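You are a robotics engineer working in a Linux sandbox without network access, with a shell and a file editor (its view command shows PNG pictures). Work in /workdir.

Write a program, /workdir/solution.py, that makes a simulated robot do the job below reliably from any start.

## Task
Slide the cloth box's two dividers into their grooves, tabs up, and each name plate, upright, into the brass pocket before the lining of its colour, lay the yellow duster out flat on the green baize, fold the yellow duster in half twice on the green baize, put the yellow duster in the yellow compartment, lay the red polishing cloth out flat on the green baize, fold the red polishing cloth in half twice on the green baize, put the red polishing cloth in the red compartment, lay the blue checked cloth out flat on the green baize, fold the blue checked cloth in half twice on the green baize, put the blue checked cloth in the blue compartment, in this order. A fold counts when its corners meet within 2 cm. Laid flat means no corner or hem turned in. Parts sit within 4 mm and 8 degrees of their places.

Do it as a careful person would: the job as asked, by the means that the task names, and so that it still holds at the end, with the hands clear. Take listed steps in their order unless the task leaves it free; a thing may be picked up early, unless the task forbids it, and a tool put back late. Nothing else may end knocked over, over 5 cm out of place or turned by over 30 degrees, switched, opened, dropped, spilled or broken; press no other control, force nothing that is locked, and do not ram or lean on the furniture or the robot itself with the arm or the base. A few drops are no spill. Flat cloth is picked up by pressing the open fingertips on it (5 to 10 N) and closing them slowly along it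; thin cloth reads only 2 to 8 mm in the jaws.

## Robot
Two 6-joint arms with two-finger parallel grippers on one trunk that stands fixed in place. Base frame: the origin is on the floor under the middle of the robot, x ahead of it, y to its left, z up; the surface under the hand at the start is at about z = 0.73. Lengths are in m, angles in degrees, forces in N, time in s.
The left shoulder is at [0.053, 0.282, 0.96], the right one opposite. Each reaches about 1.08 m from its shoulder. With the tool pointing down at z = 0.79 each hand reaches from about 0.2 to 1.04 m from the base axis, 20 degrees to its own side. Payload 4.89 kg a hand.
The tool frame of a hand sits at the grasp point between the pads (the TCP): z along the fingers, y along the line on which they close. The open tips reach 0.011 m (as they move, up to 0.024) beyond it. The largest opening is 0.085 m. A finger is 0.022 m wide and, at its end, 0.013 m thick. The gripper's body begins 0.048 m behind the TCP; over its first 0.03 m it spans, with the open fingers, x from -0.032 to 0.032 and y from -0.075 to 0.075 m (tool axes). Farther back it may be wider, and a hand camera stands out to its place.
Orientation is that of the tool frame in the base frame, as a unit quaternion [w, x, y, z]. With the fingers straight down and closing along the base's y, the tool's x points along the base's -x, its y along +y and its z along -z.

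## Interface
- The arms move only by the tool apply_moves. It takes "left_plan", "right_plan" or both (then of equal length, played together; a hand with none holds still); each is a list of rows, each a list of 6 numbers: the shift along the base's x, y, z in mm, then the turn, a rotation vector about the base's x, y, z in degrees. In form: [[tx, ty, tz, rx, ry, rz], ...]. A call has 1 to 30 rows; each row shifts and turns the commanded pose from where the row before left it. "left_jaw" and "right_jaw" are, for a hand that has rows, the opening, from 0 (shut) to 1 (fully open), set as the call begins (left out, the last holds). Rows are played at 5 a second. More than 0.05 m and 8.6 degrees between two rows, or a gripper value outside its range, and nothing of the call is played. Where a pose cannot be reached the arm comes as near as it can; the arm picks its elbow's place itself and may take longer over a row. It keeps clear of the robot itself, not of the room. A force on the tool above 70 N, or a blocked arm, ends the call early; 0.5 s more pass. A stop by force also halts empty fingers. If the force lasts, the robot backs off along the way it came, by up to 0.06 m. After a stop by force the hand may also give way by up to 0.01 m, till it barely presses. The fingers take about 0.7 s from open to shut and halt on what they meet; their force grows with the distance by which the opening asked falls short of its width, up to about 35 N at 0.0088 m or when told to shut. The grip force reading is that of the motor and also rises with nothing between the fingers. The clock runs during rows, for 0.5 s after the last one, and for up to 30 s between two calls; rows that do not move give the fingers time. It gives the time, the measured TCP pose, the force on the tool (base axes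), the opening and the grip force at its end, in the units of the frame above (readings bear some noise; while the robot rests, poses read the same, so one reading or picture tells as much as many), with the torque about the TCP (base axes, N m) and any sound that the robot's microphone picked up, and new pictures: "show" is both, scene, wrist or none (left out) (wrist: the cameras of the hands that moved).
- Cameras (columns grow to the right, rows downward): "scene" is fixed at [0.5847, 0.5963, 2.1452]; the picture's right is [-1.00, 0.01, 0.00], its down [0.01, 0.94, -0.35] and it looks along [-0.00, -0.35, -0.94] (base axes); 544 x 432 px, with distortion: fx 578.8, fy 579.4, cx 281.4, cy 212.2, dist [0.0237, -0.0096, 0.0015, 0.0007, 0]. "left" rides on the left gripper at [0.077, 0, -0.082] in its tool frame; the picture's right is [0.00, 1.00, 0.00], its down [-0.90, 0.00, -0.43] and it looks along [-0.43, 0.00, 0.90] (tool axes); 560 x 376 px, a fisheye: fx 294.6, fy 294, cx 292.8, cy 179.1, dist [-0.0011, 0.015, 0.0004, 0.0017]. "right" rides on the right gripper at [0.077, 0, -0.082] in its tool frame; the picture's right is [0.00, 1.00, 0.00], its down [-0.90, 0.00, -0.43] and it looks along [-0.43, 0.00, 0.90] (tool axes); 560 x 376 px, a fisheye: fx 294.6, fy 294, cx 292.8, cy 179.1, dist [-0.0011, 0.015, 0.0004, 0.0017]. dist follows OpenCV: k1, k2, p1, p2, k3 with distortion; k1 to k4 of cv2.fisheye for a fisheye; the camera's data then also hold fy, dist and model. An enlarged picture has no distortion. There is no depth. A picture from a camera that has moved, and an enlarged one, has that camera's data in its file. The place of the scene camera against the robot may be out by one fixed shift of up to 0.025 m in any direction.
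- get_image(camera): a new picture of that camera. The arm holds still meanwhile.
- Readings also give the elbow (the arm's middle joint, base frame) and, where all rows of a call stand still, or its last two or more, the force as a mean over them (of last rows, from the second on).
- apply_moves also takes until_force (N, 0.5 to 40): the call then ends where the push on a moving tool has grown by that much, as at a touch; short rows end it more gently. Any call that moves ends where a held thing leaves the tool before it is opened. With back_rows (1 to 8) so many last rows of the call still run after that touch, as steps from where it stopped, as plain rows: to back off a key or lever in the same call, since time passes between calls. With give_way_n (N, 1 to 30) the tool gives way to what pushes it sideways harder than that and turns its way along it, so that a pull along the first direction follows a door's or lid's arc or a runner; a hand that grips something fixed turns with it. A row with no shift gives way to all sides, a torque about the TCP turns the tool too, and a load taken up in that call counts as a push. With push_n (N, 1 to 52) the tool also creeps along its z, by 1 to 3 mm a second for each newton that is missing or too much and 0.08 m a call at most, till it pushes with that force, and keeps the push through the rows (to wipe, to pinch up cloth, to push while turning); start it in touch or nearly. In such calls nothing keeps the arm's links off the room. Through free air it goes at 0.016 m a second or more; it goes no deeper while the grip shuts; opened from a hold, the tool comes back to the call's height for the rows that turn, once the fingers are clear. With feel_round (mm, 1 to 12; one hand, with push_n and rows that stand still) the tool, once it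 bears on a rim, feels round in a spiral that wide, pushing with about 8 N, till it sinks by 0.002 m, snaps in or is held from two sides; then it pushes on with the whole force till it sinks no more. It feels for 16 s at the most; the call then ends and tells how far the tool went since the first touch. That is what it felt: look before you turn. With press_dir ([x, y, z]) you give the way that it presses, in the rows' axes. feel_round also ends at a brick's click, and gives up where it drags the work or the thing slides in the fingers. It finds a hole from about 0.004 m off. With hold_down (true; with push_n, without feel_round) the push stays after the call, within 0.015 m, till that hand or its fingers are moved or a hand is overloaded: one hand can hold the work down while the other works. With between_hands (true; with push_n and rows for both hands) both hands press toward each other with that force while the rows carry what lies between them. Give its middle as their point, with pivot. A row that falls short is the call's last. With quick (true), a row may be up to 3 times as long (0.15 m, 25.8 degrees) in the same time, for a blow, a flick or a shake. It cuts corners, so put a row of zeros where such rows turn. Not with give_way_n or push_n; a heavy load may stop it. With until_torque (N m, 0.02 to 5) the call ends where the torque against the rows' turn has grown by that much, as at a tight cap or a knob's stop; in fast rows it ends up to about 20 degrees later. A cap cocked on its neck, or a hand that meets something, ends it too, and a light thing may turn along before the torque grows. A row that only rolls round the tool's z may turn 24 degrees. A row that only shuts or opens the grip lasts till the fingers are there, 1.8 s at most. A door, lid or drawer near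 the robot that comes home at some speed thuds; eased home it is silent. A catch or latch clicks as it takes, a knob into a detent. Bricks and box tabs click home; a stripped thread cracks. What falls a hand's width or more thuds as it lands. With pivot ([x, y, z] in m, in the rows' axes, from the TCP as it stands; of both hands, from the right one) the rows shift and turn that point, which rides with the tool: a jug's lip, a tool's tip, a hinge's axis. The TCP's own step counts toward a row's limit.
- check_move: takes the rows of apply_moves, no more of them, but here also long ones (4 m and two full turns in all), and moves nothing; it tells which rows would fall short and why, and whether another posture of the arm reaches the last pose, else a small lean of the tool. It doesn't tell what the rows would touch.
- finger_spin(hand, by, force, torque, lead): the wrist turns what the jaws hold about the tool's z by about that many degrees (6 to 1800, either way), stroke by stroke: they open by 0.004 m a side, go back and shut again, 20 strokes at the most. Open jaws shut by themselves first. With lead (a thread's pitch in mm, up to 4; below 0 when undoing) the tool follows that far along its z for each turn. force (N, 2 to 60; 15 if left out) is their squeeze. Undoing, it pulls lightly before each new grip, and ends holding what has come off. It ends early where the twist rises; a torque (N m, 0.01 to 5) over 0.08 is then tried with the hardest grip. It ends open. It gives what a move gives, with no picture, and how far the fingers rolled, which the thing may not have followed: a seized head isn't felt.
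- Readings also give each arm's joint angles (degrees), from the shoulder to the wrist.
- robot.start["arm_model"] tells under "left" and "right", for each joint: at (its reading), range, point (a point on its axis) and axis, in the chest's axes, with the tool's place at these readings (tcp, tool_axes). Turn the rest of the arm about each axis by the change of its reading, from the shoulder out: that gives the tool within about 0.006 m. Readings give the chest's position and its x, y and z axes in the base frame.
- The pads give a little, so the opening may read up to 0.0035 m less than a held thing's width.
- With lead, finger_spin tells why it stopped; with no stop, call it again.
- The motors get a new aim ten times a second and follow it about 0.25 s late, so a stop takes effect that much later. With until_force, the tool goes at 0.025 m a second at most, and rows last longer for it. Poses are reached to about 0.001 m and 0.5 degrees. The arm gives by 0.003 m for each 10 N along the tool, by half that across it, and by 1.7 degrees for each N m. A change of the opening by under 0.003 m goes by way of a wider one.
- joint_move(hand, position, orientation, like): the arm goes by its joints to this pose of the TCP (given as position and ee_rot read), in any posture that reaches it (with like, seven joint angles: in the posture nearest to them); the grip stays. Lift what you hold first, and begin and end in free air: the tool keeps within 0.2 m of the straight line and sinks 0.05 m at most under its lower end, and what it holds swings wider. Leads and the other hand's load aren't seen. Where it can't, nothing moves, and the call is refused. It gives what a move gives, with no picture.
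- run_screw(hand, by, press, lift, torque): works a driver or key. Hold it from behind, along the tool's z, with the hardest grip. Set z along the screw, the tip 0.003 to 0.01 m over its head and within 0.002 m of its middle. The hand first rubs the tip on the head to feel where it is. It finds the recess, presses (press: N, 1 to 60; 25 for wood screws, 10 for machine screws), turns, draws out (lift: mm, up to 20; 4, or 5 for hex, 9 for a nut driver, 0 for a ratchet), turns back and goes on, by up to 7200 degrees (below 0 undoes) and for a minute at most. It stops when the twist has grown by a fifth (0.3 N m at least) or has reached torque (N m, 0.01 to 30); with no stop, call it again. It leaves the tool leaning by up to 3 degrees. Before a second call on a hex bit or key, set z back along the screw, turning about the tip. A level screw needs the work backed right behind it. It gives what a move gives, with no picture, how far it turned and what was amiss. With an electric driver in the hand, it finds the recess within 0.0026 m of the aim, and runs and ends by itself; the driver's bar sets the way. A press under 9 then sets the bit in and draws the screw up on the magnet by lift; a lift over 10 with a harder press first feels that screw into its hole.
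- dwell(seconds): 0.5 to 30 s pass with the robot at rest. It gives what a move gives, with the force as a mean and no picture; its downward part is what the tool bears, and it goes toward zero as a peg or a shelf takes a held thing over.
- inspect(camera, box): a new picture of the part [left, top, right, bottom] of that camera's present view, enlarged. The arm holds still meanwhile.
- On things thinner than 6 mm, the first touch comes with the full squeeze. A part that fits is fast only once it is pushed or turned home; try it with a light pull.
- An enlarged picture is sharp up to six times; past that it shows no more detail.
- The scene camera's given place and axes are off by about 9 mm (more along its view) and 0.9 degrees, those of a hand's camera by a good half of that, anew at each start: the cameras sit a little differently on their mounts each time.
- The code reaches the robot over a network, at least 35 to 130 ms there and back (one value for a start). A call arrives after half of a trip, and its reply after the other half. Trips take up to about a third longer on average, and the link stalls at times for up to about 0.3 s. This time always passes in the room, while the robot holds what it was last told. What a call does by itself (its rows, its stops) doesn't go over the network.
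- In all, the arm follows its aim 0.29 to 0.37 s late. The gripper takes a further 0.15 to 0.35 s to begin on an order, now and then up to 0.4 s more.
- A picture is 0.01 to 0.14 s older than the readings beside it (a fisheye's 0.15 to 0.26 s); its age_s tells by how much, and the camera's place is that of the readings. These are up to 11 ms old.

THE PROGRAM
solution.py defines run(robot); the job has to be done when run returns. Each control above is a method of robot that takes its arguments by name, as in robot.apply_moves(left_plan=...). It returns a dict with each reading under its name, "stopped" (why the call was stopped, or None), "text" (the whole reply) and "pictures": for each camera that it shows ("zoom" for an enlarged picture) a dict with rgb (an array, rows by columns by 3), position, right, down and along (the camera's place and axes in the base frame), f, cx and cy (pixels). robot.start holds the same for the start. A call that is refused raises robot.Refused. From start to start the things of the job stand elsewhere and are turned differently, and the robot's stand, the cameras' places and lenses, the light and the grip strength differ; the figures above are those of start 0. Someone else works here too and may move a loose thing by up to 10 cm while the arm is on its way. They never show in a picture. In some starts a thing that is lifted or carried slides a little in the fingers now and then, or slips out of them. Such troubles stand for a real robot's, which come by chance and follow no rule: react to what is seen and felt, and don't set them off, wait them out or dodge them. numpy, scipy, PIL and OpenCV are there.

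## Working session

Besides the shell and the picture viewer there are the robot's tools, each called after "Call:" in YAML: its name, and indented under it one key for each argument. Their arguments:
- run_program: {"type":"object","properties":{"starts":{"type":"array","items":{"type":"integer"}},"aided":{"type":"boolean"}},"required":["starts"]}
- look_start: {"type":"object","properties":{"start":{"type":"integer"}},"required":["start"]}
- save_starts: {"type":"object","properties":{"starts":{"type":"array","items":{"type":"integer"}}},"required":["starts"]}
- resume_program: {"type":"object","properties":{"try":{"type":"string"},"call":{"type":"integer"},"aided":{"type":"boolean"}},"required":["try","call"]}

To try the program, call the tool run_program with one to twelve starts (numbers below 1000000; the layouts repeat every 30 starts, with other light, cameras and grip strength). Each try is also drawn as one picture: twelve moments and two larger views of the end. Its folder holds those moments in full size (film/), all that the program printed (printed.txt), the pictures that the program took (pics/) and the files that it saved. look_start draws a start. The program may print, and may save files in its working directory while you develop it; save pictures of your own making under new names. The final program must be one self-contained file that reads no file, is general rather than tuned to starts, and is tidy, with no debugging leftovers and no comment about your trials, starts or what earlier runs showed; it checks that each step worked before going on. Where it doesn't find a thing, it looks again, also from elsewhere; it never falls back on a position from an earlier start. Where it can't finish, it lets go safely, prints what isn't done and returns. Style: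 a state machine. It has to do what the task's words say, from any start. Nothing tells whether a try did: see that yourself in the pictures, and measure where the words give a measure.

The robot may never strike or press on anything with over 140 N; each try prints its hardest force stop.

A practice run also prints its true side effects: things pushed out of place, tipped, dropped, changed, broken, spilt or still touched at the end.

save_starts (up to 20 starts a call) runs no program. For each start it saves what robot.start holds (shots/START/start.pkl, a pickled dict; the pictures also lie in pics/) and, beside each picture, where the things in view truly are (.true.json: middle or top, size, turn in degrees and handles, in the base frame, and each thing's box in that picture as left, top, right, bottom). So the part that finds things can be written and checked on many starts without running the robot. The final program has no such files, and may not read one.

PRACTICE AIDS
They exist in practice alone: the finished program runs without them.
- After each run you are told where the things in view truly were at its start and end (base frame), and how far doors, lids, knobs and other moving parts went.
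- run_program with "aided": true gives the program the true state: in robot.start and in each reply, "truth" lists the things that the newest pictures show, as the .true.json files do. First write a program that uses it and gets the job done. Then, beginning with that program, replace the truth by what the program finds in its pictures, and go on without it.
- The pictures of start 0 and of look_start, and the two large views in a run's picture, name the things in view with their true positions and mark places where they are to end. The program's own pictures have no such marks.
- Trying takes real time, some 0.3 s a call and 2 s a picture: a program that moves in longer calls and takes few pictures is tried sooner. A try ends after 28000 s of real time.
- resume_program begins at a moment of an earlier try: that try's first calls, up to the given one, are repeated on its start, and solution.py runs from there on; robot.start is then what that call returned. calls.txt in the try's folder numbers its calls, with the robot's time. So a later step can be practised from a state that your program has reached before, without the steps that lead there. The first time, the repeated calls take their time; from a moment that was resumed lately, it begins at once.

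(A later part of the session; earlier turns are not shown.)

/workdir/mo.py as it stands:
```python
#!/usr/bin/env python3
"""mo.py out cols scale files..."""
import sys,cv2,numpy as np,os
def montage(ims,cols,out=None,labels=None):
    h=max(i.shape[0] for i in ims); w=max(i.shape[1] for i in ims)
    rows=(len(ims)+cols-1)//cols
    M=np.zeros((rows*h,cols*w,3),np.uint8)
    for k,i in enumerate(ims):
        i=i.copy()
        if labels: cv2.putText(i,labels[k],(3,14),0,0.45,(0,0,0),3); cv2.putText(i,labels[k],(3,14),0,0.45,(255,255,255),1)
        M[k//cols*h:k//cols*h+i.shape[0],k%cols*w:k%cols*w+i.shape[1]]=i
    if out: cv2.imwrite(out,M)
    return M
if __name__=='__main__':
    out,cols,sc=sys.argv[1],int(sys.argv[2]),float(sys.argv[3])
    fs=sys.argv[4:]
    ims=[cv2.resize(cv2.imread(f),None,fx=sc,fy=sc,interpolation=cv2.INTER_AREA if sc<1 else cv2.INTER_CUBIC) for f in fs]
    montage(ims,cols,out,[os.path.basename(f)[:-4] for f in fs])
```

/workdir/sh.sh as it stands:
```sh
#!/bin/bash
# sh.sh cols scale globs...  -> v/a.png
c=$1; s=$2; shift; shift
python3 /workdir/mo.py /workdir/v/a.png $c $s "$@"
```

```bash
cd /workdir; for s in 0 1 2 4 19 26; do echo "== $s"; grep -E "state|fold1|fold2|kept moved|carr|trouble|FAILED|hold " runs/015_start$s/log.txt | cut -c1-330; done; cat runs/015_start0/printed.txt | head
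```

```text
== 0
[c14 t24 r38] state yellow area 0.0323 sides [0.0485 0.3011 0.1141 0.2641] stray 0.0878 [(73, 5), (93, 2), (86, 3), (87, 5)] {'centre': [0.64, 0.042, 0.74], 'corners': [[0.542, 0.127, 0.732], [0.631, -0.129, 0.743], [0.676, -0.099, 0.735], [0.625, 0.202, 0.738]], 'top_z': 0.772}
[c14 t24 r38] hold hem [  0.5919   0.0011   0.     109.4176   0.2407]
[c26 t44 r86] state yellow area 0.0512 sides [0.2281 0.2623 0.271  0.1496] stray 0.012 [(109, 3), (64, 10), (85, 1), (90, 2)] {'centre': [0.644, 0.015, 0.736], 'corners': [[0.473, 0.093, 0.731], [0.526, -0.048, 0.743], [0.753, -0.1, 0.731], [0.741, 0.169, 0.731]], 'top_z': 0.762}
[c26 t44 r86] hold hem [ 0.6091  0.1232  0.     15.4556  0.2418]
[c38 t66 r130] state yellow area 0.0723 sides [0.2601 0.2671 0.2611 0.267 ] stray 0.0068 [(93, 2), (93, 2), (93, 3), (91, 3)] {'centre': [0.614, 0.044, 0.732], 'corners': [[0.48, 0.182, 0.731], [0.477, -0.089, 0.732], [0.74, -0.097, 0.733], [0.742, 0.178, 0.732]], 'top_z': 0.745}
[c45 t75 r147] kept moved [array([0.0091, 0.0123]), array([0.0116, 0.0165])]
[c56 t84 r170] fold1 yellow area 0.0355 sides [0.268  0.1134 0.285  0.1173] stray 0.013 [(91, 2), (96, 5), (85, 4), (91, 2)] {'centre': [0.624, -0.012, 0.734], 'corners': [[0.484, 0.051, 0.747], [0.488, -0.076, 0.731], [0.752, -0.074, 0.733], [0.762, 0.05, 0.742]], 'top_z': 0.748}
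[c64 t96 r195] kept moved [array([-0.0044,  0.0063]), array([-0.0146,  0.0099])]
[c75 t106 r226] fold2 yellow area 0.018 sides [0.1345 0.11   0.1321 0.126 ] stray 0.0127 [(100, 4), (89, 9), (106, 3), (90, 4)] {'centre': [0.677, -0.006, 0.738], 'corners': [[0.615, 0.059, 0.744], [0.614, -0.073, 0.745], [0.744, -0.066, 0.744], [0.744, 0.053, 0.744]], 'top_z': 0.766}
[c81 t118 r248] carry grip 0.0053
[c88 t128 r273] carried {'centre': [0.852, -0.039, 0.756], 'corners': [[0.771, -0.088, 0.74], [0.951, -0.131, 0.74], [0.956, 0.015, 0.745], [0.759, 0.003, 0.739]], 'top_z': 0.794}
[c102 t154 r323] state red area 0.029 sides [0.0202 0.3424 0.002  0.3424] stray 0.1027 [(111, 0), (112, 4), (46, 0), (46, 0)] {'centre': [0.611, 0.014, 0.737], 'corners': [[0.587, -0.144, 0.758], [0.622, -0.144, 0.741], [0.675, 0.189, 0.735], [0.667, 0.199, 0.731]], 'top_z': 0.758}
[c102 t154 r323] hold span [ 0.6322  0.0285  0.     78.5278  0.3071]
[c114 t174 r367] state red area 0.0281 sides [0.0212 0.3681 0.     0.3652] stray 0.1374 [(98, 4), (70, 4), (73, 1), (73, 1)] {'centre': [0.702, 0.01, 0.736], 'corners': [[0.728, 0.208, 0.731], [0.718, -0.165, 0.734], [0.739, -0.169, 0.75], [0.737, 0.199, 0.732]], 'top_z': 0.758}
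[c114 t174 r367] hold leg [ 0.6579  0.0763  0.     49.8008  0.1754]
[c126 t195 r418] state red area 0.0353 sides [0.0058 0.3753 0.0014 0.3743] stray 0.1661 [(125, 0), (75, 5), (77, 1), (77, 1)] {'centre': [0.661, 0.028, 0.734], 'corners': [[0.485, -0.062, 0.731], [0.737, -0.072, 0.731], [0.77, 0.186, 0.754], [0.546, 0.012, 0.74]], 'top_z': 0.754}
[c126 t195 r418] hold hem [ 0.747   0.0577  0.     82.0276  0.2276]
[c128 t199 r424] trouble the left hand did not get where it was sent
[c129 t201 r429] FAILED the left hand did not get where it was sent
== 1
[c8 t11 r17] trouble the heap was not caught
[c16 t21 r33] trouble the heap was not caught
[c30 t43 r77] state yellow area 0.0316 sides [0.0063 0.2782 0.1154 0.3105] stray 0.0821 [(72, 2), (72, 2), (73, 5), (100, 2)] {'centre': [0.649, -0.115, 0.739], 'corners': [[0.61, -0.286, 0.731], [0.641, -0.285, 0.75], [0.746, -0.036, 0.733], [0.644, 0.027, 0.743]], 'top_z': 0.767}
[c30 t43 r77] hold hem [ 0.6922 -0.1553  0.     67.7829  0.2398]
[c42 t64 r129] state yellow area 0.0541 sides [0.2211 0.272  0.1758 0.2695] stray 0.0078 [(91, 2), (106, 2), (94, 3), (90, 1)] {'centre': [0.658, -0.108, 0.734], 'corners': [[0.523, -0.219, 0.731], [0.746, -0.254, 0.741], [0.738, 0.022, 0.742], [0.568, 0.053, 0.731]], 'top_z': 0.749}
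[c42 t64 r129] hold hem [ 0.552  -0.0859  0.     80.6728  0.2402]
[c54 t84 r169] state yellow area 0.0717 sides [0.2582 0.2703 0.2552 0.2704] stray 0.0076 [(91, 2), (92, 2), (93, 0), (90, 5)] {'centre': [0.622, -0.108, 0.732], 'corners': [[0.48, -0.239, 0.731], [0.742, -0.25, 0.732], [0.751, 0.025, 0.732], [0.495, 0.034, 0.738]], 'top_z': 0.745}
[c54 t84 r169] hold hem [ 0.7411 -0.1127  0.     87.7798  0.2397]
[c59 t96 r190] trouble the cloth was not caught by both hands
[c64 t101 r204] state yellow area 0.0277 sides [0.1259 0.1319 0.1722 0.1874] stray 0.0375 [(97, 1), (90, 2), (93, 4), (131, 0)] {'centre': [0.542, -0.181, 0.739], 'corners': [[0.445, -0.137, 0.739], [0.563, -0.29, 0.738], [0.671, -0.221, 0.741], [0.611, -0.099, 0.733]], 'top_z': 0.768}
[c64 t101 r204] hold skew [  0.5448  -0.1832   0.     120.001    0.1775]
[c76 t127 r271] state yellow area 0.0344 sides [0.0741 0.2752 0.1673 0.2657] stray 0.0545 [(91, 1), (108, 3), (48, 0), (84, 3)] {'centre': [0.688, -0.102, 0.737], 'corners': [[0.592, -0.015, 0.731], [0.677, -0.271, 0.733], [0.747, -0.242, 0.735], [0.754, 0.034, 0.75]], 'top_z': 0.761}
[c76 t127 r271] hold hem [  0.6408  -0.139    0.     107.9935   0.2364]
[c88 t148 r308] state yellow area 0.0714 sides [0.2612 0.2682 0.2562 0.2694] stray 0.0061 [(90, 1), (93, 1), (95, 1), (92, 5)] {'centre': [0.62, -0.108, 0.732], 'corners': [[0.477, -0.241, 0.731], [0.741, -0.251, 0.731], [0.751, 0.024, 0.731], [0.494, 0.033, 0.736]], 'top_z': 0.745}
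[c88 t148 r308] hold hem [ 0.7393 -0.1139  0.     87.8127  0.2364]
[c90 t153 r312] trouble the left hand did not get where it was sent
[c91 t155 r314] FAILED the left hand did not get where it was sent
== 2
[c14 t23 r39] state yellow area 0.0281 sides [0.0161 0.3158 0.044  0.3127] stray 0.1011 [(104, 3), (119, 1), (79, 5), (98, 0)] {'centre': [0.581, -0.051, 0.742], 'corners': [[0.556, -0.232, 0.732], [0.583, -0.23, 0.743], [0.654, 0.074, 0.752], [0.525, 0.021, 0.744]], 'top_z': 0.778}
[c14 t23 r39] hold span [ 0.6054 -0.0786  0.     72.6996  0.2873]
[c26 t48 r96] state yellow area 0.0408 sides [0.2546 0.3569 0.0441 0.2626] stray 0.0079 [(90, 4), (54, 4), (125, 0), (91, 2)] {'centre': [0.638, -0.052, 0.734], 'corners': [[0.496, -0.063, 0.731], [0.674, -0.25, 0.738], [0.702, 0.096, 0.738], [0.668, 0.139, 0.732]], 'top_z': 0.751}
[c26 t48 r96] hold hem [ 0.5865  0.0336  0.     48.8733  0.2325]
[c31 t58 r117] trouble the left hand did not get where it was sent
[c36 t64 r130] state yellow area 0.0192 sides [0.1543 0.1067 0.1342 0.1111] stray 0.0347 [(41, 0), (114, 3), (108, 4), None] {'centre': [0.506, 0.017, 0.743], 'corners': [[0.412, -0.019, 0.736], [0.571, -0.032, 0.743], [0.594, 0.069, 0.75], [0.434, 0.068, 0.731]], 'top_z': 0.771}
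[c36 t64 r130] hold skew [ 0.5178  0.0234  0.     36.2348  0.1448]
[c49 t91 r202] state yellow area 0.0394 sides [0.1604 0.1694 0.2719 0.1761] stray 0.0192 [(94, 4), (115, 4), (55, 16), (83, 6)] {'centre': [0.615, -0.087, 0.741], 'corners': [[0.458, -0.03, 0.735], [0.547, -0.185, 0.741], [0.694, -0.147, 0.745], [0.715, 0.028, 0.754]], 'top_z': 0.769}
[c49 t91 r202] hold skew [ 0.6093 -0.0478  0.     32.0105  0.2369]
[c51 t94 r206] trouble the left hand did not get where it was sent
[c52 t97 r210] FAILED the left hand did not get where it was sent
== 4
[c14 t27 r43] state yellow area 0.0306 sides [0.002  0.3372 0.0383 0.3395] stray 0.1142 [(84, 2), (84, 2), (69, 6), (128, 2)] {'centre': [0.531, 0.102, 0.738], 'corners': [[0.518, -0.086, 0.742], [0.547, -0.076, 0.736], [0.612, 0.24, 0.741], [0.545, 0.234, 0.735]], 'top_z': 0.763}
[c14 t27 r43] hold skew [ 0.5526  0.1144  0.     65.7034  0.2434]
[c26 t49 r93] state yellow area 0.0416 sides [0.1136 0.2771 0.2165 0.2602] stray 0.0152 [(95, 1), None, (89, 3), (90, 3)] {'centre': [0.581, 0.074, 0.735], 'corners': [[0.449, 0.14, 0.732], [0.544, -0.107, 0.731], [0.628, -0.048, 0.742], [0.637, 0.243, 0.743]], 'top_z': 0.756}
[c26 t49 r93] hold hem [  0.5028   0.0191   0.     111.3896   0.2295]
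[c38 t69 r137] state yellow area 0.0717 sides [0.261 0.263 0.261 0.269] stray 0.0084 [(90, 1), (92, 3), (94, 2), (88, 3)] {'centre': [0.517, 0.089, 0.732], 'corners': [[0.381, 0.227, 0.731], [0.381, -0.048, 0.731], [0.644, -0.048, 0.731], [0.644, 0.223, 0.731]], 'top_z': 0.745}
[c45 t78 r154] kept moved [None, array([-0.0037,  0.0095])]
[c56 t88 r177] fold1 yellow area 0.0356 sides [0.27   0.1271 0.279  0.1221] stray 0.0045 [(75, 4), (63, 10), (90, 2), (85, 3)] {'centre': [0.517, 0.031, 0.734], 'corners': [[0.378, 0.1, 0.744], [0.378, -0.032, 0.731], [0.648, -0.037, 0.741], [0.656, 0.096, 0.733]], 'top_z': 0.753}
[c63 t97 r200] kept moved [array([-0.0091,  0.0059]), array([-0.0164,  0.0039])]
[c74 t107 r229] fold2 yellow area 0.0181 sides [0.134  0.1251 0.1281 0.128 ] stray 0.0098 [(90, 3), (124, 2), (94, 2), (89, 3)] {'centre': [0.565, 0.039, 0.737], 'corners': [[0.502, 0.107, 0.74], [0.502, -0.028, 0.736], [0.637, -0.027, 0.738], [0.636, 0.102, 0.74]], 'top_z': 0.756}
[c81 t120 r254] carry grip 0.0032
[c88 t131 r278] carried {'centre': [0.765, 0.04, 0.754], 'corners': [[0.668, -0.029, 0.732], [0.867, -0.024, 0.737], [0.85, 0.107, 0.744], [0.73, 0.129, 0.737]], 'top_z': 0.798}
[c102 t157 r338] state red area 0.0342 sides [0.0193 0.2918 0.1089 0.3313] stray 0.0467 [(16, 0), (16, 0), (115, 1), (85, 3)] {'centre': [0.541, 0.063, 0.738], 'corners': [[0.488, -0.081, 0.735], [0.546, -0.077, 0.743], [0.638, 0.167, 0.739], [0.546, 0.249, 0.731]], 'top_z': 0.758}
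[c102 t157 r338] hold leg [  0.5873   0.2025   0.     139.8148   0.09  ]
[c114 t178 r383] state red area 0.0429 sides [0.3032 0.12   0.2612 0.1256] stray 0.0552 [(92, 1), (105, 3), (95, 2), (91, 1)] {'centre': [0.52, 0.051, 0.736], 'corners': [[0.359, 0.031, 0.731], [0.668, 0.019, 0.733], [0.667, 0.143, 0.732], [0.404, 0.152, 0.732]], 'top_z': 0.76}
[c114 t178 r383] hold hem [  0.5359   0.14     0.     178.4263   0.2281]
[c126 t200 r433] state red area 0.0702 sides [0.2581 0.268  0.2601 0.269 ] stray 0.0043 [(93, 1), (87, 1), (90, 4), (87, 2)] {'centre': [0.511, 0.086, 0.732], 'corners': [[0.374, 0.226, 0.731], [0.376, -0.046, 0.731], [0.641, -0.054, 0.731], [0.639, 0.217, 0.734]], 'top_z': 0.745}
[c133 t209 r451] kept moved [None, array([ 0.0016, -0.0017])]
[c144 t219 r472] fold1 red area 0.0355 sides [0.2719 0.1197 0.2776 0.1273] stray 0.0059 [(91, 2), (96, 2), (90, 1), (90, 2)] {'centre': [0.515, 0.024, 0.734], 'corners': [[0.374, -0.029, 0.731], [0.648, -0.052, 0.731], [0.658, 0.077, 0.743], [0.383, 0.106, 0.731]], 'top_z': 0.751}
[c151 t229 r490] kept moved [array([-0.0088,  0.0045]), array([-0.0123,  0.0046])]
[c162 t238 r513] fold2 red area 0.0173 sides [0.1361 0.1176 0.1154 0.1327] stray 0.0127 [(92, 1), (98, 0), (118, 1), (93, 4)] {'centre': [0.576, 0.025, 0.738], 'corners': [[0.502, -0.033, 0.731], [0.64, -0.049, 0.731], [0.646, 0.074, 0.731], [0.538, 0.101, 0.731]], 'top_z': 0.762}
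[c169 t252 r533] carry grip 0.0028
[c176 t263 r556] carried {'centre': [0.784, 0.206, 0.748], 'corners': [[0.741, 0.15, 0.756], [0.852, 0.132, 0.744], [0.858, 0.26, 0.748], [0.746, 0.279, 0.745]], 'top_z': 0.77}
[c190 t292 r608] state blue area 0.0373 sides [0.1974 0.2335 0.0251 0.3266] stray 0.0414 [(95, 5), (89, 5), None, (126, 1)] {'centre': [0.486, 0.098, 0.737], 'corners': [[0.453, 0.247, 0.737], [0.437, -0.049, 0.742], [0.595, 0.067, 0.731], [0.504, 0.273, 0.741]], 'top_z': 0.757}
[c190 t292 r608] hold skew [ 0.4977  0.0563  0.     57.1346  0.2104]
[c202 t313 r669] state blue area 0.0433 sides [0.1742 0.2851 0.1694 0.2385] stray 0.0345 [(84, 2), (76, 5), (106, 4), (91, 1)] {'centre': [0.574, 0.111, 0.738], 'corners': [[0.464, 0.257, 0.733], [0.481, 0.018, 0.737], [0.639, -0.048, 0.749], [0.635, 0.23, 0.746]], 'top_z': 0.765}
[c202 t313 r669] hold hem [ 0.4771  0.1383  0.     93.7358  0.2052]
[c214 t334 r714] state blue area 0.071 sides [0.257  0.258  0.2703 0.2695] stray 0.0076 [(90, 4), (93, 2), (91, 2), (91, 3)] {'centre': [0.516, 0.073, 0.732], 'corners': [[0.377, 0.199, 0.731], [0.391, -0.073, 0.731], [0.647, -0.049, 0.74], [0.647, 0.209, 0.74]], 'top_z': 0.748}
[c214 t334 r714] hold hem [  0.5085   0.1997   0.     182.4713   0.2333]
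[c219 t343 r726] trouble the left hand did not get where it was sent
[c224 t350 r740] state blue area 0.0559 sides [0.2579 0.2646 0.1572 0.2306] stray 0.0238 [(87, 3), (95, 2), (77, 4), None] {'centre': [0.525, 0.099, 0.736], 'corners': [[0.377, 0.014, 0.731], [0.629, -0.042, 0.736], [0.647, 0.222, 0.738], [0.505, 0.228, 0.739]], 'top_z': 0.762}
[c224 t350 r740] hold hem [  0.5029  -0.0102   0.     167.5385   0.2283]
[c236 t372 r780] state blue area 0.0696 sides [0.2711 0.2425 0.2694 0.2645] stray 0.0112 [(87, 5), (66, 9), (77, 2), (114, 4)] {'centre': [0.513, 0.083, 0.733], 'corners': [[0.377, -0.049, 0.739], [0.644, -0.037, 0.736], [0.653, 0.208, 0.747], [0.386, 0.213, 0.731]], 'top_z': 0.747}
[c236 t372 r780] hold leg [ 0.3799  0.0684  0.     89.3432  0.208 ]
[c241 t382 r794] trouble the cloth was not caught by both hands
[c246 t388 r806] state blue area 0.0199 sides [0.1689 0.0896 0.142  0.113 ] stray 0.025 [(99, 1), (90, 4), (107, 3), None] {'centre': [0.443, 0.025, 0.744], 'corners': [[0.366, 0.087, 0.731], [0.382, -0.037, 0.733], [0.541, -0.001, 0.737], [0.502, 0.081, 0.752]], 'top_z': 0.773}
[c246 t388 r806] hold span [  0.4524   0.0405   0.     155.4744   0.1628]
[c258 t414 r872] state blue area 0.0353 sides [0.1929 0.2247 0.0284 0.2539] stray 0.0542 [(95, 3), (102, 4), None, (95, 1)] {'centre': [0.582, 0.102, 0.739], 'corners': [[0.445, 0.052, 0.743], [0.619, -0.025, 0.735], [0.647, 0.198, 0.755], [0.637, 0.221, 0.747]], 'top_z': 0.76}
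[c258 t414 r872] hold leg [ 0.4755  0.1119  0.     64.2246  0.1031]
[c270 t434 r908] state blue area 0.0496 sides [0.2662 0.1372 0.2475 0.1921] stray 0.0405 [(83, 1), (97, 3), None, (88, 1)] {'centre': [0.517, 0.119, 0.737], 'corners': [[0.403, 0.207, 0.745], [0.394, 0.008, 0.745], [0.657, 0.019, 0.731], [0.626, 0.167, 0.739]], 'top_z': 0.762}
[c277 t447 r943] kept moved [None, array([0.0039, 0.0051])]
[c288 t457 r966] fold1 blue area 0.024 sides [0.266  0.041  0.2562 0.1211] stray 0.0144 [(93, 0), (83, 4), (117, 1), (87, 4)] {'centre': [0.531, 0.069, 0.74], 'corners': [[0.423, 0.138, 0.742], [0.405, 0.009, 0.741], [0.666, 0.032, 0.731], [0.66, 0.084, 0.746]], 'top_z': 0.771}
[c295 t466 r987] kept moved [array([-0.0055, -0.0055]), array([-0.007 ,  0.0015])]
[c306 t477 r1018] fold2 blue area 0.0134 sides [0.1225 0.1243 0.098  0.0999] stray 0.0125 [(75, 5), (95, 4), (94, 0), (123, 3)] {'centre': [0.612, 0.07, 0.744], 'corners': [[0.537, 0.022, 0.745], [0.656, -0.004, 0.731], [0.688, 0.115, 0.744], [0.574, 0.118, 0.739]], 'top_z': 0.776}
[c313 t490 r1040] carry grip 0.0031
[c320 t501 r1063] carried {'centre': [0.721, -0.098, 0.76], 'corners': [[0.649, -0.011, 0.754], [0.804, -0.204, 0.75], [0.836, -0.204, 0.737], [0.693, 0.025, 0.784]], 'top_z': 0.795}
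== 19
[c14 t21 r37] state yellow area 0.026 sides [0.015  0.3209 0.003  0.3202] stray 0.1228 [(55, 16), None, (80, 5), (80, 5)] {'centre': [0.69, -0.082, 0.739], 'corners': [[0.637, 0.085, 0.731], [0.642, -0.238, 0.734], [0.686, -0.221, 0.74], [0.732, 0.011, 0.75]], 'top_z': 0.757}
[c14 t21 r37] hold leg [  0.683    0.0412   0.     142.1661   0.1026]
[c19 t33 r62] trouble the cloth was not caught by both hands
[c24 t40 r84] state yellow area 0.0166 sides [0.1428 0.1679 0.1072 0.1333] stray 0.0272 [(94, 4), (120, 5), (88, 3), (64, 11)] {'centre': [0.622, -0.003, 0.748], 'corners': [[0.538, -0.016, 0.76], [0.619, -0.124, 0.746], [0.705, 0.025, 0.74], [0.628, 0.098, 0.755]], 'top_z': 0.801}
[c24 t40 r84] hold span [ 0.6233 -0.0119  0.     87.6148  0.1792]
[c36 t64 r144] state yellow area 0.0172 sides [0.005  0.2281 0.1183 0.2435] stray 0.0401 [(35, 0), (35, 0), (53, 2), (80, 4)] {'centre': [0.746, -0.047, 0.747], 'corners': [[0.665, 0.033, 0.731], [0.781, -0.166, 0.74], [0.803, -0.175, 0.735], [0.78, 0.06, 0.737]], 'top_z': 0.779}
[c36 t64 r144] hold span [  0.7375  -0.069    0.     125.8715   0.2092]
[c41 t80 r180] trouble the cloth was not caught by both hands
[c46 t86 r195] state yellow area 0.0118 sides [0.1806 0.0914 0.2078 0.0114] stray 0.0326 [(44, 0), (93, 2), (58, 8), (44, 0)] {'centre': [0.635, -0.007, 0.75], 'corners': [[0.531, -0.06, 0.74], [0.546, -0.08, 0.749], [0.71, -0.021, 0.738], [0.691, 0.072, 0.732]], 'top_z': 0.793}
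[c46 t86 r195] hold span [ 0.6141 -0.0019  0.     40.3203  0.1738]
[c58 t107 r258] state yellow area 0.0172 sides [0.0216 0.2464 0.0153 0.2392] stray 0.1057 [None, (91, 5), (5, 0), (58, 8)] {'centre': [0.768, -0.048, 0.746], 'corners': [[0.68, -0.079, 0.738], [0.793, -0.18, 0.742], [0.805, 0.067, 0.753], [0.764, 0.05, 0.765]], 'top_z': 0.78}
[c58 t107 r258] hold skew [  0.7686  -0.0964   0.     111.1056   0.1363]
[c60 t111 r265] trouble the right hand did not get where it was sent
[c61 t114 r270] FAILED the right hand did not get where it was sent
== 26
[c14 t24 r45] state yellow area 0.0302 sides [0.0354 0.3059 0.0408 0.3117] stray 0.1112 [None, None, (80, 4), (123, 4)] {'centre': [0.55, -0.264, 0.737], 'corners': [[0.519, -0.413, 0.738], [0.585, -0.423, 0.741], [0.651, -0.138, 0.731], [0.514, -0.17, 0.731]], 'top_z': 0.763}
[c14 t24 r45] hold leg [  0.4853  -0.2908   0.     100.9975   0.122 ]
[c26 t44 r88] state yellow area 0.0556 sides [0.2411 0.1742 0.263  0.21  ] stray 0.0468 [(110, 5), (123, 3), (95, 0), (88, 2)] {'centre': [0.553, -0.285, 0.737], 'corners': [[0.439, -0.357, 0.739], [0.68, -0.35, 0.741], [0.694, -0.177, 0.731], [0.434, -0.144, 0.731]], 'top_z': 0.765}
[c26 t44 r88] hold hem [  0.5648  -0.1684   0.     173.1336   0.2316]
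[c38 t66 r128] state yellow area 0.0712 sides [0.2634 0.2591 0.261  0.274 ] stray 0.0104 [(92, 3), (89, 1), (85, 4), (91, 1)] {'centre': [0.562, -0.264, 0.732], 'corners': [[0.426, -0.124, 0.735], [0.428, -0.4, 0.733], [0.692, -0.392, 0.746], [0.691, -0.131, 0.732]], 'top_z': 0.751}
[c38 t66 r128] FAILED the fold is out of the hands' reach
```

```bash
cd /workdir; ./sh.sh 7 0.55 runs/015_start4/dbg/*.jpg; ls runs/015_start4/dbg | wc -l
```

```text
35
```

View /workdir/v/a.png

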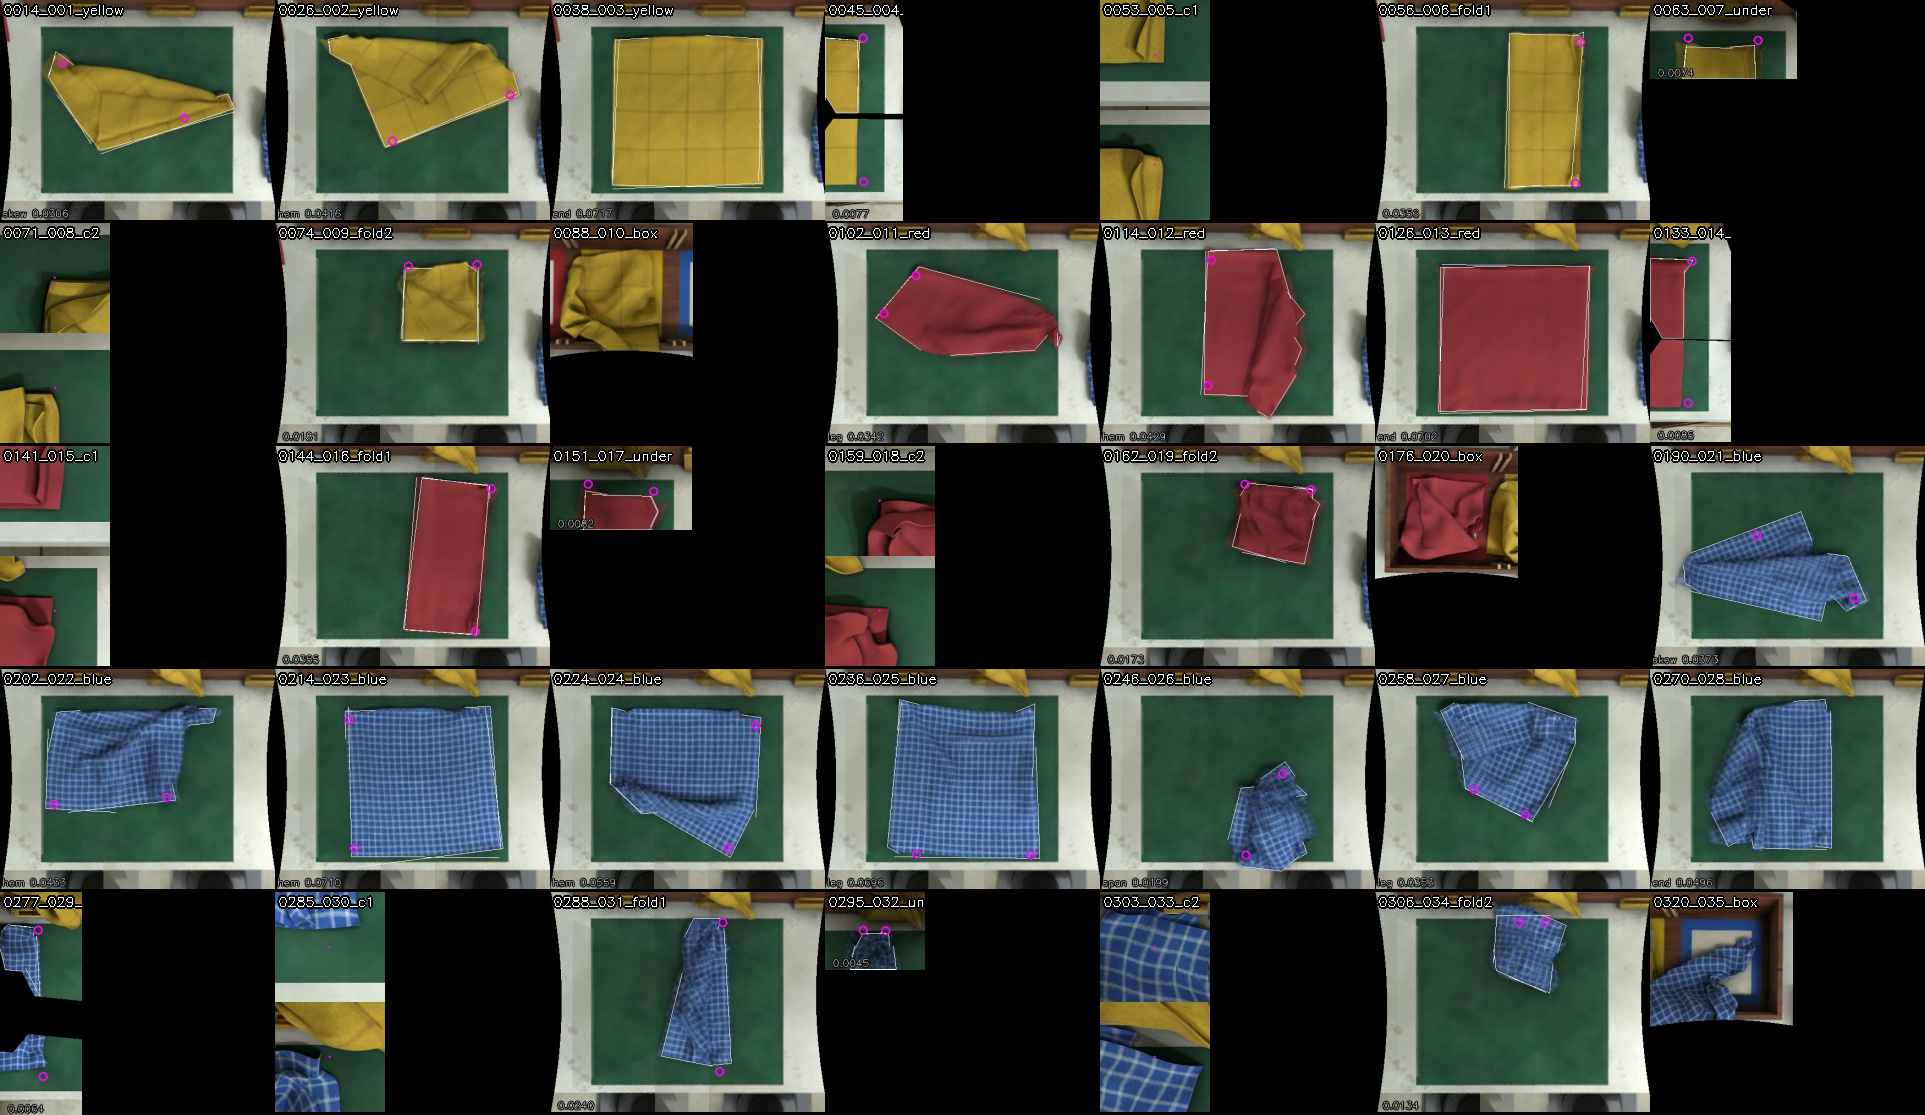

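```bash
cd /workdir; tail -n 9 runs/015_start0/log.txt | cut -c1-420; echo; tail -n 8 runs/015_start1/log.txt | cut -c1-420; echo; grep -B6 "trouble the left" runs/015_start2/log.txt | cut -c1-420; echo;  grep -B5 "trouble the left" runs/015_start4/log.txt | cut -c1-420; tail -n 6 runs/015_start19/log.txt | cut -c1-420
```

```text
[c125 t195 r416]   look left
[c126 t195 r418]   look right
[c126 t195 r418] state red area 0.0353 sides [0.0058 0.3753 0.0014 0.3743] stray 0.1661 [(125, 0), (75, 5), (77, 1), (77, 1)] {'centre': [0.661, 0.028, 0.734], 'corners': [[0.485, -0.062, 0.731], [0.737, -0.072, 0.731], [0.77, 0.186, 0.754], [0.546, 0.012, 0.74]], 'top_z': 0.754}
[c126 t195 r418] hold hem [ 0.747   0.0577  0.     82.0276  0.2276]
[c127 t197 r420]   mv  L4 [0.7633 0.1727 0.8119] F[0.1, 0.1, -0.6] w40.3 R4 [ 0.7312 -0.0536  0.8121] F[-0.1, -1.4, 0.3] w40.6 {'quick': True} 
[c128 t199 r424]   mv  L4 [0.7693 0.1685 0.7736] F[4.2, 3.3, 35.1] w43.7 R4 [ 0.7315 -0.0547  0.7553] F[-0.6, -1.1, 3.3] w40.6  
[c128 t199 r424] trouble the left hand did not get where it was sent
[c129 t201 r429]   mv  L4 [0.6103 0.1403 0.7852] F[-0.2, -0.7, 0.5] w40.0 R4 [ 0.6177 -0.06    0.8012] F[-0.1, 0.6, 0.8] w40.6  
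[c129 t201 r429] FAILED the left hand did not get where it was sent

[c88 t148 r308]   look right
[c88 t148 r308] state yellow area 0.0714 sides [0.2612 0.2682 0.2562 0.2694] stray 0.0061 [(90, 1), (93, 1), (95, 1), (92, 5)] {'centre': [0.62, -0.108, 0.732], 'corners': [[0.477, -0.241, 0.731], [0.741, -0.251, 0.731], [0.751, 0.024, 0.731], [0.494, 0.033, 0.736]], 'top_z': 0.745}
[c88 t148 r308] hold hem [ 0.7393 -0.1139  0.     87.8127  0.2364]
[c89 t151 r310]   mv  L4 [0.7421 0.0054 0.8092] F[-0.4, -0.4, -0.2] w40.1 R4 [ 0.7345 -0.2316  0.8128] F[-0.2, 0.2, -0.1] w40.0 {'quick': True} 
[c90 t153 r312]   mv  L4 [0.7467 0.004  0.7753] F[-6.9, 5.0, 36.8] w41.3 R4 [ 0.7334 -0.2302  0.7568] F[-1.7, 0.5, 0.5] w39.4  
[c90 t153 r312] trouble the left hand did not get where it was sent
[c91 t155 r314]   mv  L3 [ 0.6153 -0.0076  0.783 ] F[0.3, -0.5, 0.0] w40.0 R3 [ 0.6188 -0.209   0.803 ] F[0.7, -0.1, 0.4] w40.2  
[c91 t155 r314] FAILED the left hand did not get where it was sent

[c26 t48 r96] hold hem [ 0.5865  0.0336  0.     48.8733  0.2325]
[c27 t50 r98]   mv  L4 [0.6714 0.1181 0.8129] F[-0.3, 0.5, 0.3] w39.8 R4 [ 0.5119 -0.0535  0.8168] F[0.3, -0.4, 0.8] w39.9 {'quick': True} 
[c28 t52 r99]   mv  L5 [0.66   0.1226 0.7554] F[0.1, 0.3, -0.1] w39.8 R5 [ 0.508  -0.0552  0.7544] F[-0.8, -0.5, 2.5] w39.9  
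[c29 t53 r102]   mv  L2 [0.6602 0.1226 0.7538] F[-0.46, -0.13, 4.91] w39.9 R2 [ 0.5083 -0.0554  0.7541] F[-1.41, -0.69, 6.15] w40.3 {'push_n': 7} 
[c30 t55 r106]   mv  L2 [0.6598 0.122  0.7561] F[-1.66, -1.21, 7.81] w1.4 R2 [ 0.5096 -0.055   0.756 ] F[2.27, -1.18, 7.56] w1.1 {'push_n': 7} 
[c31 t58 r117]   mv  L12 [0.4553 0.0474 1.0397] F[0.6, 0.5, -0.3] w1.4 R12 [ 0.4543 -0.1652  1.045 ] F[1.1, -0.5, 0.0] w0.2  ['stopped in row 12 (right hand): the held thing left the tool; the commanded pose is now the measured one']
[c31 t58 r117] trouble the left hand did not get where it was sent
--
[c48 t91 r200]   look left
[c49 t91 r201]   look right
[c49 t91 r202] state yellow area 0.0394 sides [0.1604 0.1694 0.2719 0.1761] stray 0.0192 [(94, 4), (115, 4), (55, 16), (83, 6)] {'centre': [0.615, -0.087, 0.741], 'corners': [[0.458, -0.03, 0.735], [0.547, -0.185, 0.741], [0.694, -0.147, 0.745], [0.715, 0.028, 0.754]], 'top_z': 0.769}
[c49 t91 r202] hold skew [ 0.6093 -0.0478  0.     32.0105  0.2369]
[c50 t93 r203]   mv  L4 [0.7096 0.0167 0.8125] F[0.2, -0.5, 0.6] w40.1 R4 [ 0.5049 -0.1103  0.8137] F[1.0, -0.1, 1.1] w40.1 {'quick': True} 
[c51 t94 r206]   mv  L4 [0.7121 0.0127 0.7744] F[-13.4, 2.2, 44.8] w42.5 R4 [ 0.5099 -0.1123  0.7544] F[-1.6, -0.6, 7.8] w40.7  
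[c51 t94 r206] trouble the left hand did not get where it was sent

[c215 t337 r716]   mv  L8 [0.3916 0.1951 0.8131] F[-0.2, -1.1, -1.0] w40.2 R8 [0.6251 0.2043 0.8128] F[-0.6, 0.1, 0.5] w40.6 {'quick': True} 
[c216 t338 r717]   mv  L4 [0.3926 0.1954 0.7537] F[-0.9, -0.4, 4.9] w40.2 R4 [0.625  0.2044 0.7546] F[-0.5, -0.2, 0.3] w40.6  
[c217 t340 r719]   mv  L2 [0.3926 0.1954 0.7536] F[-1.18, 0.51, 4.98] w40.5 R2 [0.6252 0.2046 0.7543] F[-0.35, 0.4, 4.05] w40.6 {'push_n': 7} 
[c218 t341 r723]   mv  L2 [0.3945 0.1941 0.7569] F[2.96, -1.94, 10.05] w1.2 R2 [0.6261 0.2048 0.7558] F[0.06, -1.4, 7.88] w0.0 {'push_n': 7} 
[c219 t343 r726]   mv  L18 [0.3982 0.1965 0.7936] F[1.0, 2.2, -1.2] w2.4 R18 [0.6186 0.2039 0.7914] F[1.2, -0.1, -1.7] w0.0  ['stopped in row 4 (right hand): the held thing left the tool; the commanded pose is now the measured one']
[c219 t343 r726] trouble the left hand did not get where it was sent
[c58 t107 r258] hold skew [  0.7686  -0.0964   0.     111.1056   0.1363]
[c59 t109 r260]   mv  L4 [ 0.7426 -0.0355  0.8146] F[-0.3, -0.2, 0.9] w40.4 R4 [ 0.7949 -0.1646  0.8153] F[0.7, 0.5, -0.1] w39.7 {'quick': True} 
[c60 t111 r265]   mv  L5 [ 0.7459 -0.033   0.7579] F[0.0, 0.7, 11.0] w41.6 R5 [ 0.7995 -0.1607  0.7748] F[3.9, 5.7, 36.2] w45.5  
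[c60 t111 r265] trouble the right hand did not get where it was sent
[c61 t114 r270]   mv  L4 [0.6641 0.0405 0.7966] F[-0.2, 0.0, -0.1] w40.4 R4 [ 0.6611 -0.1633  0.7846] F[-0.1, -0.7, -0.3] w39.5  
[c61 t114 r270] FAILED the right hand did not get where it was sent
```

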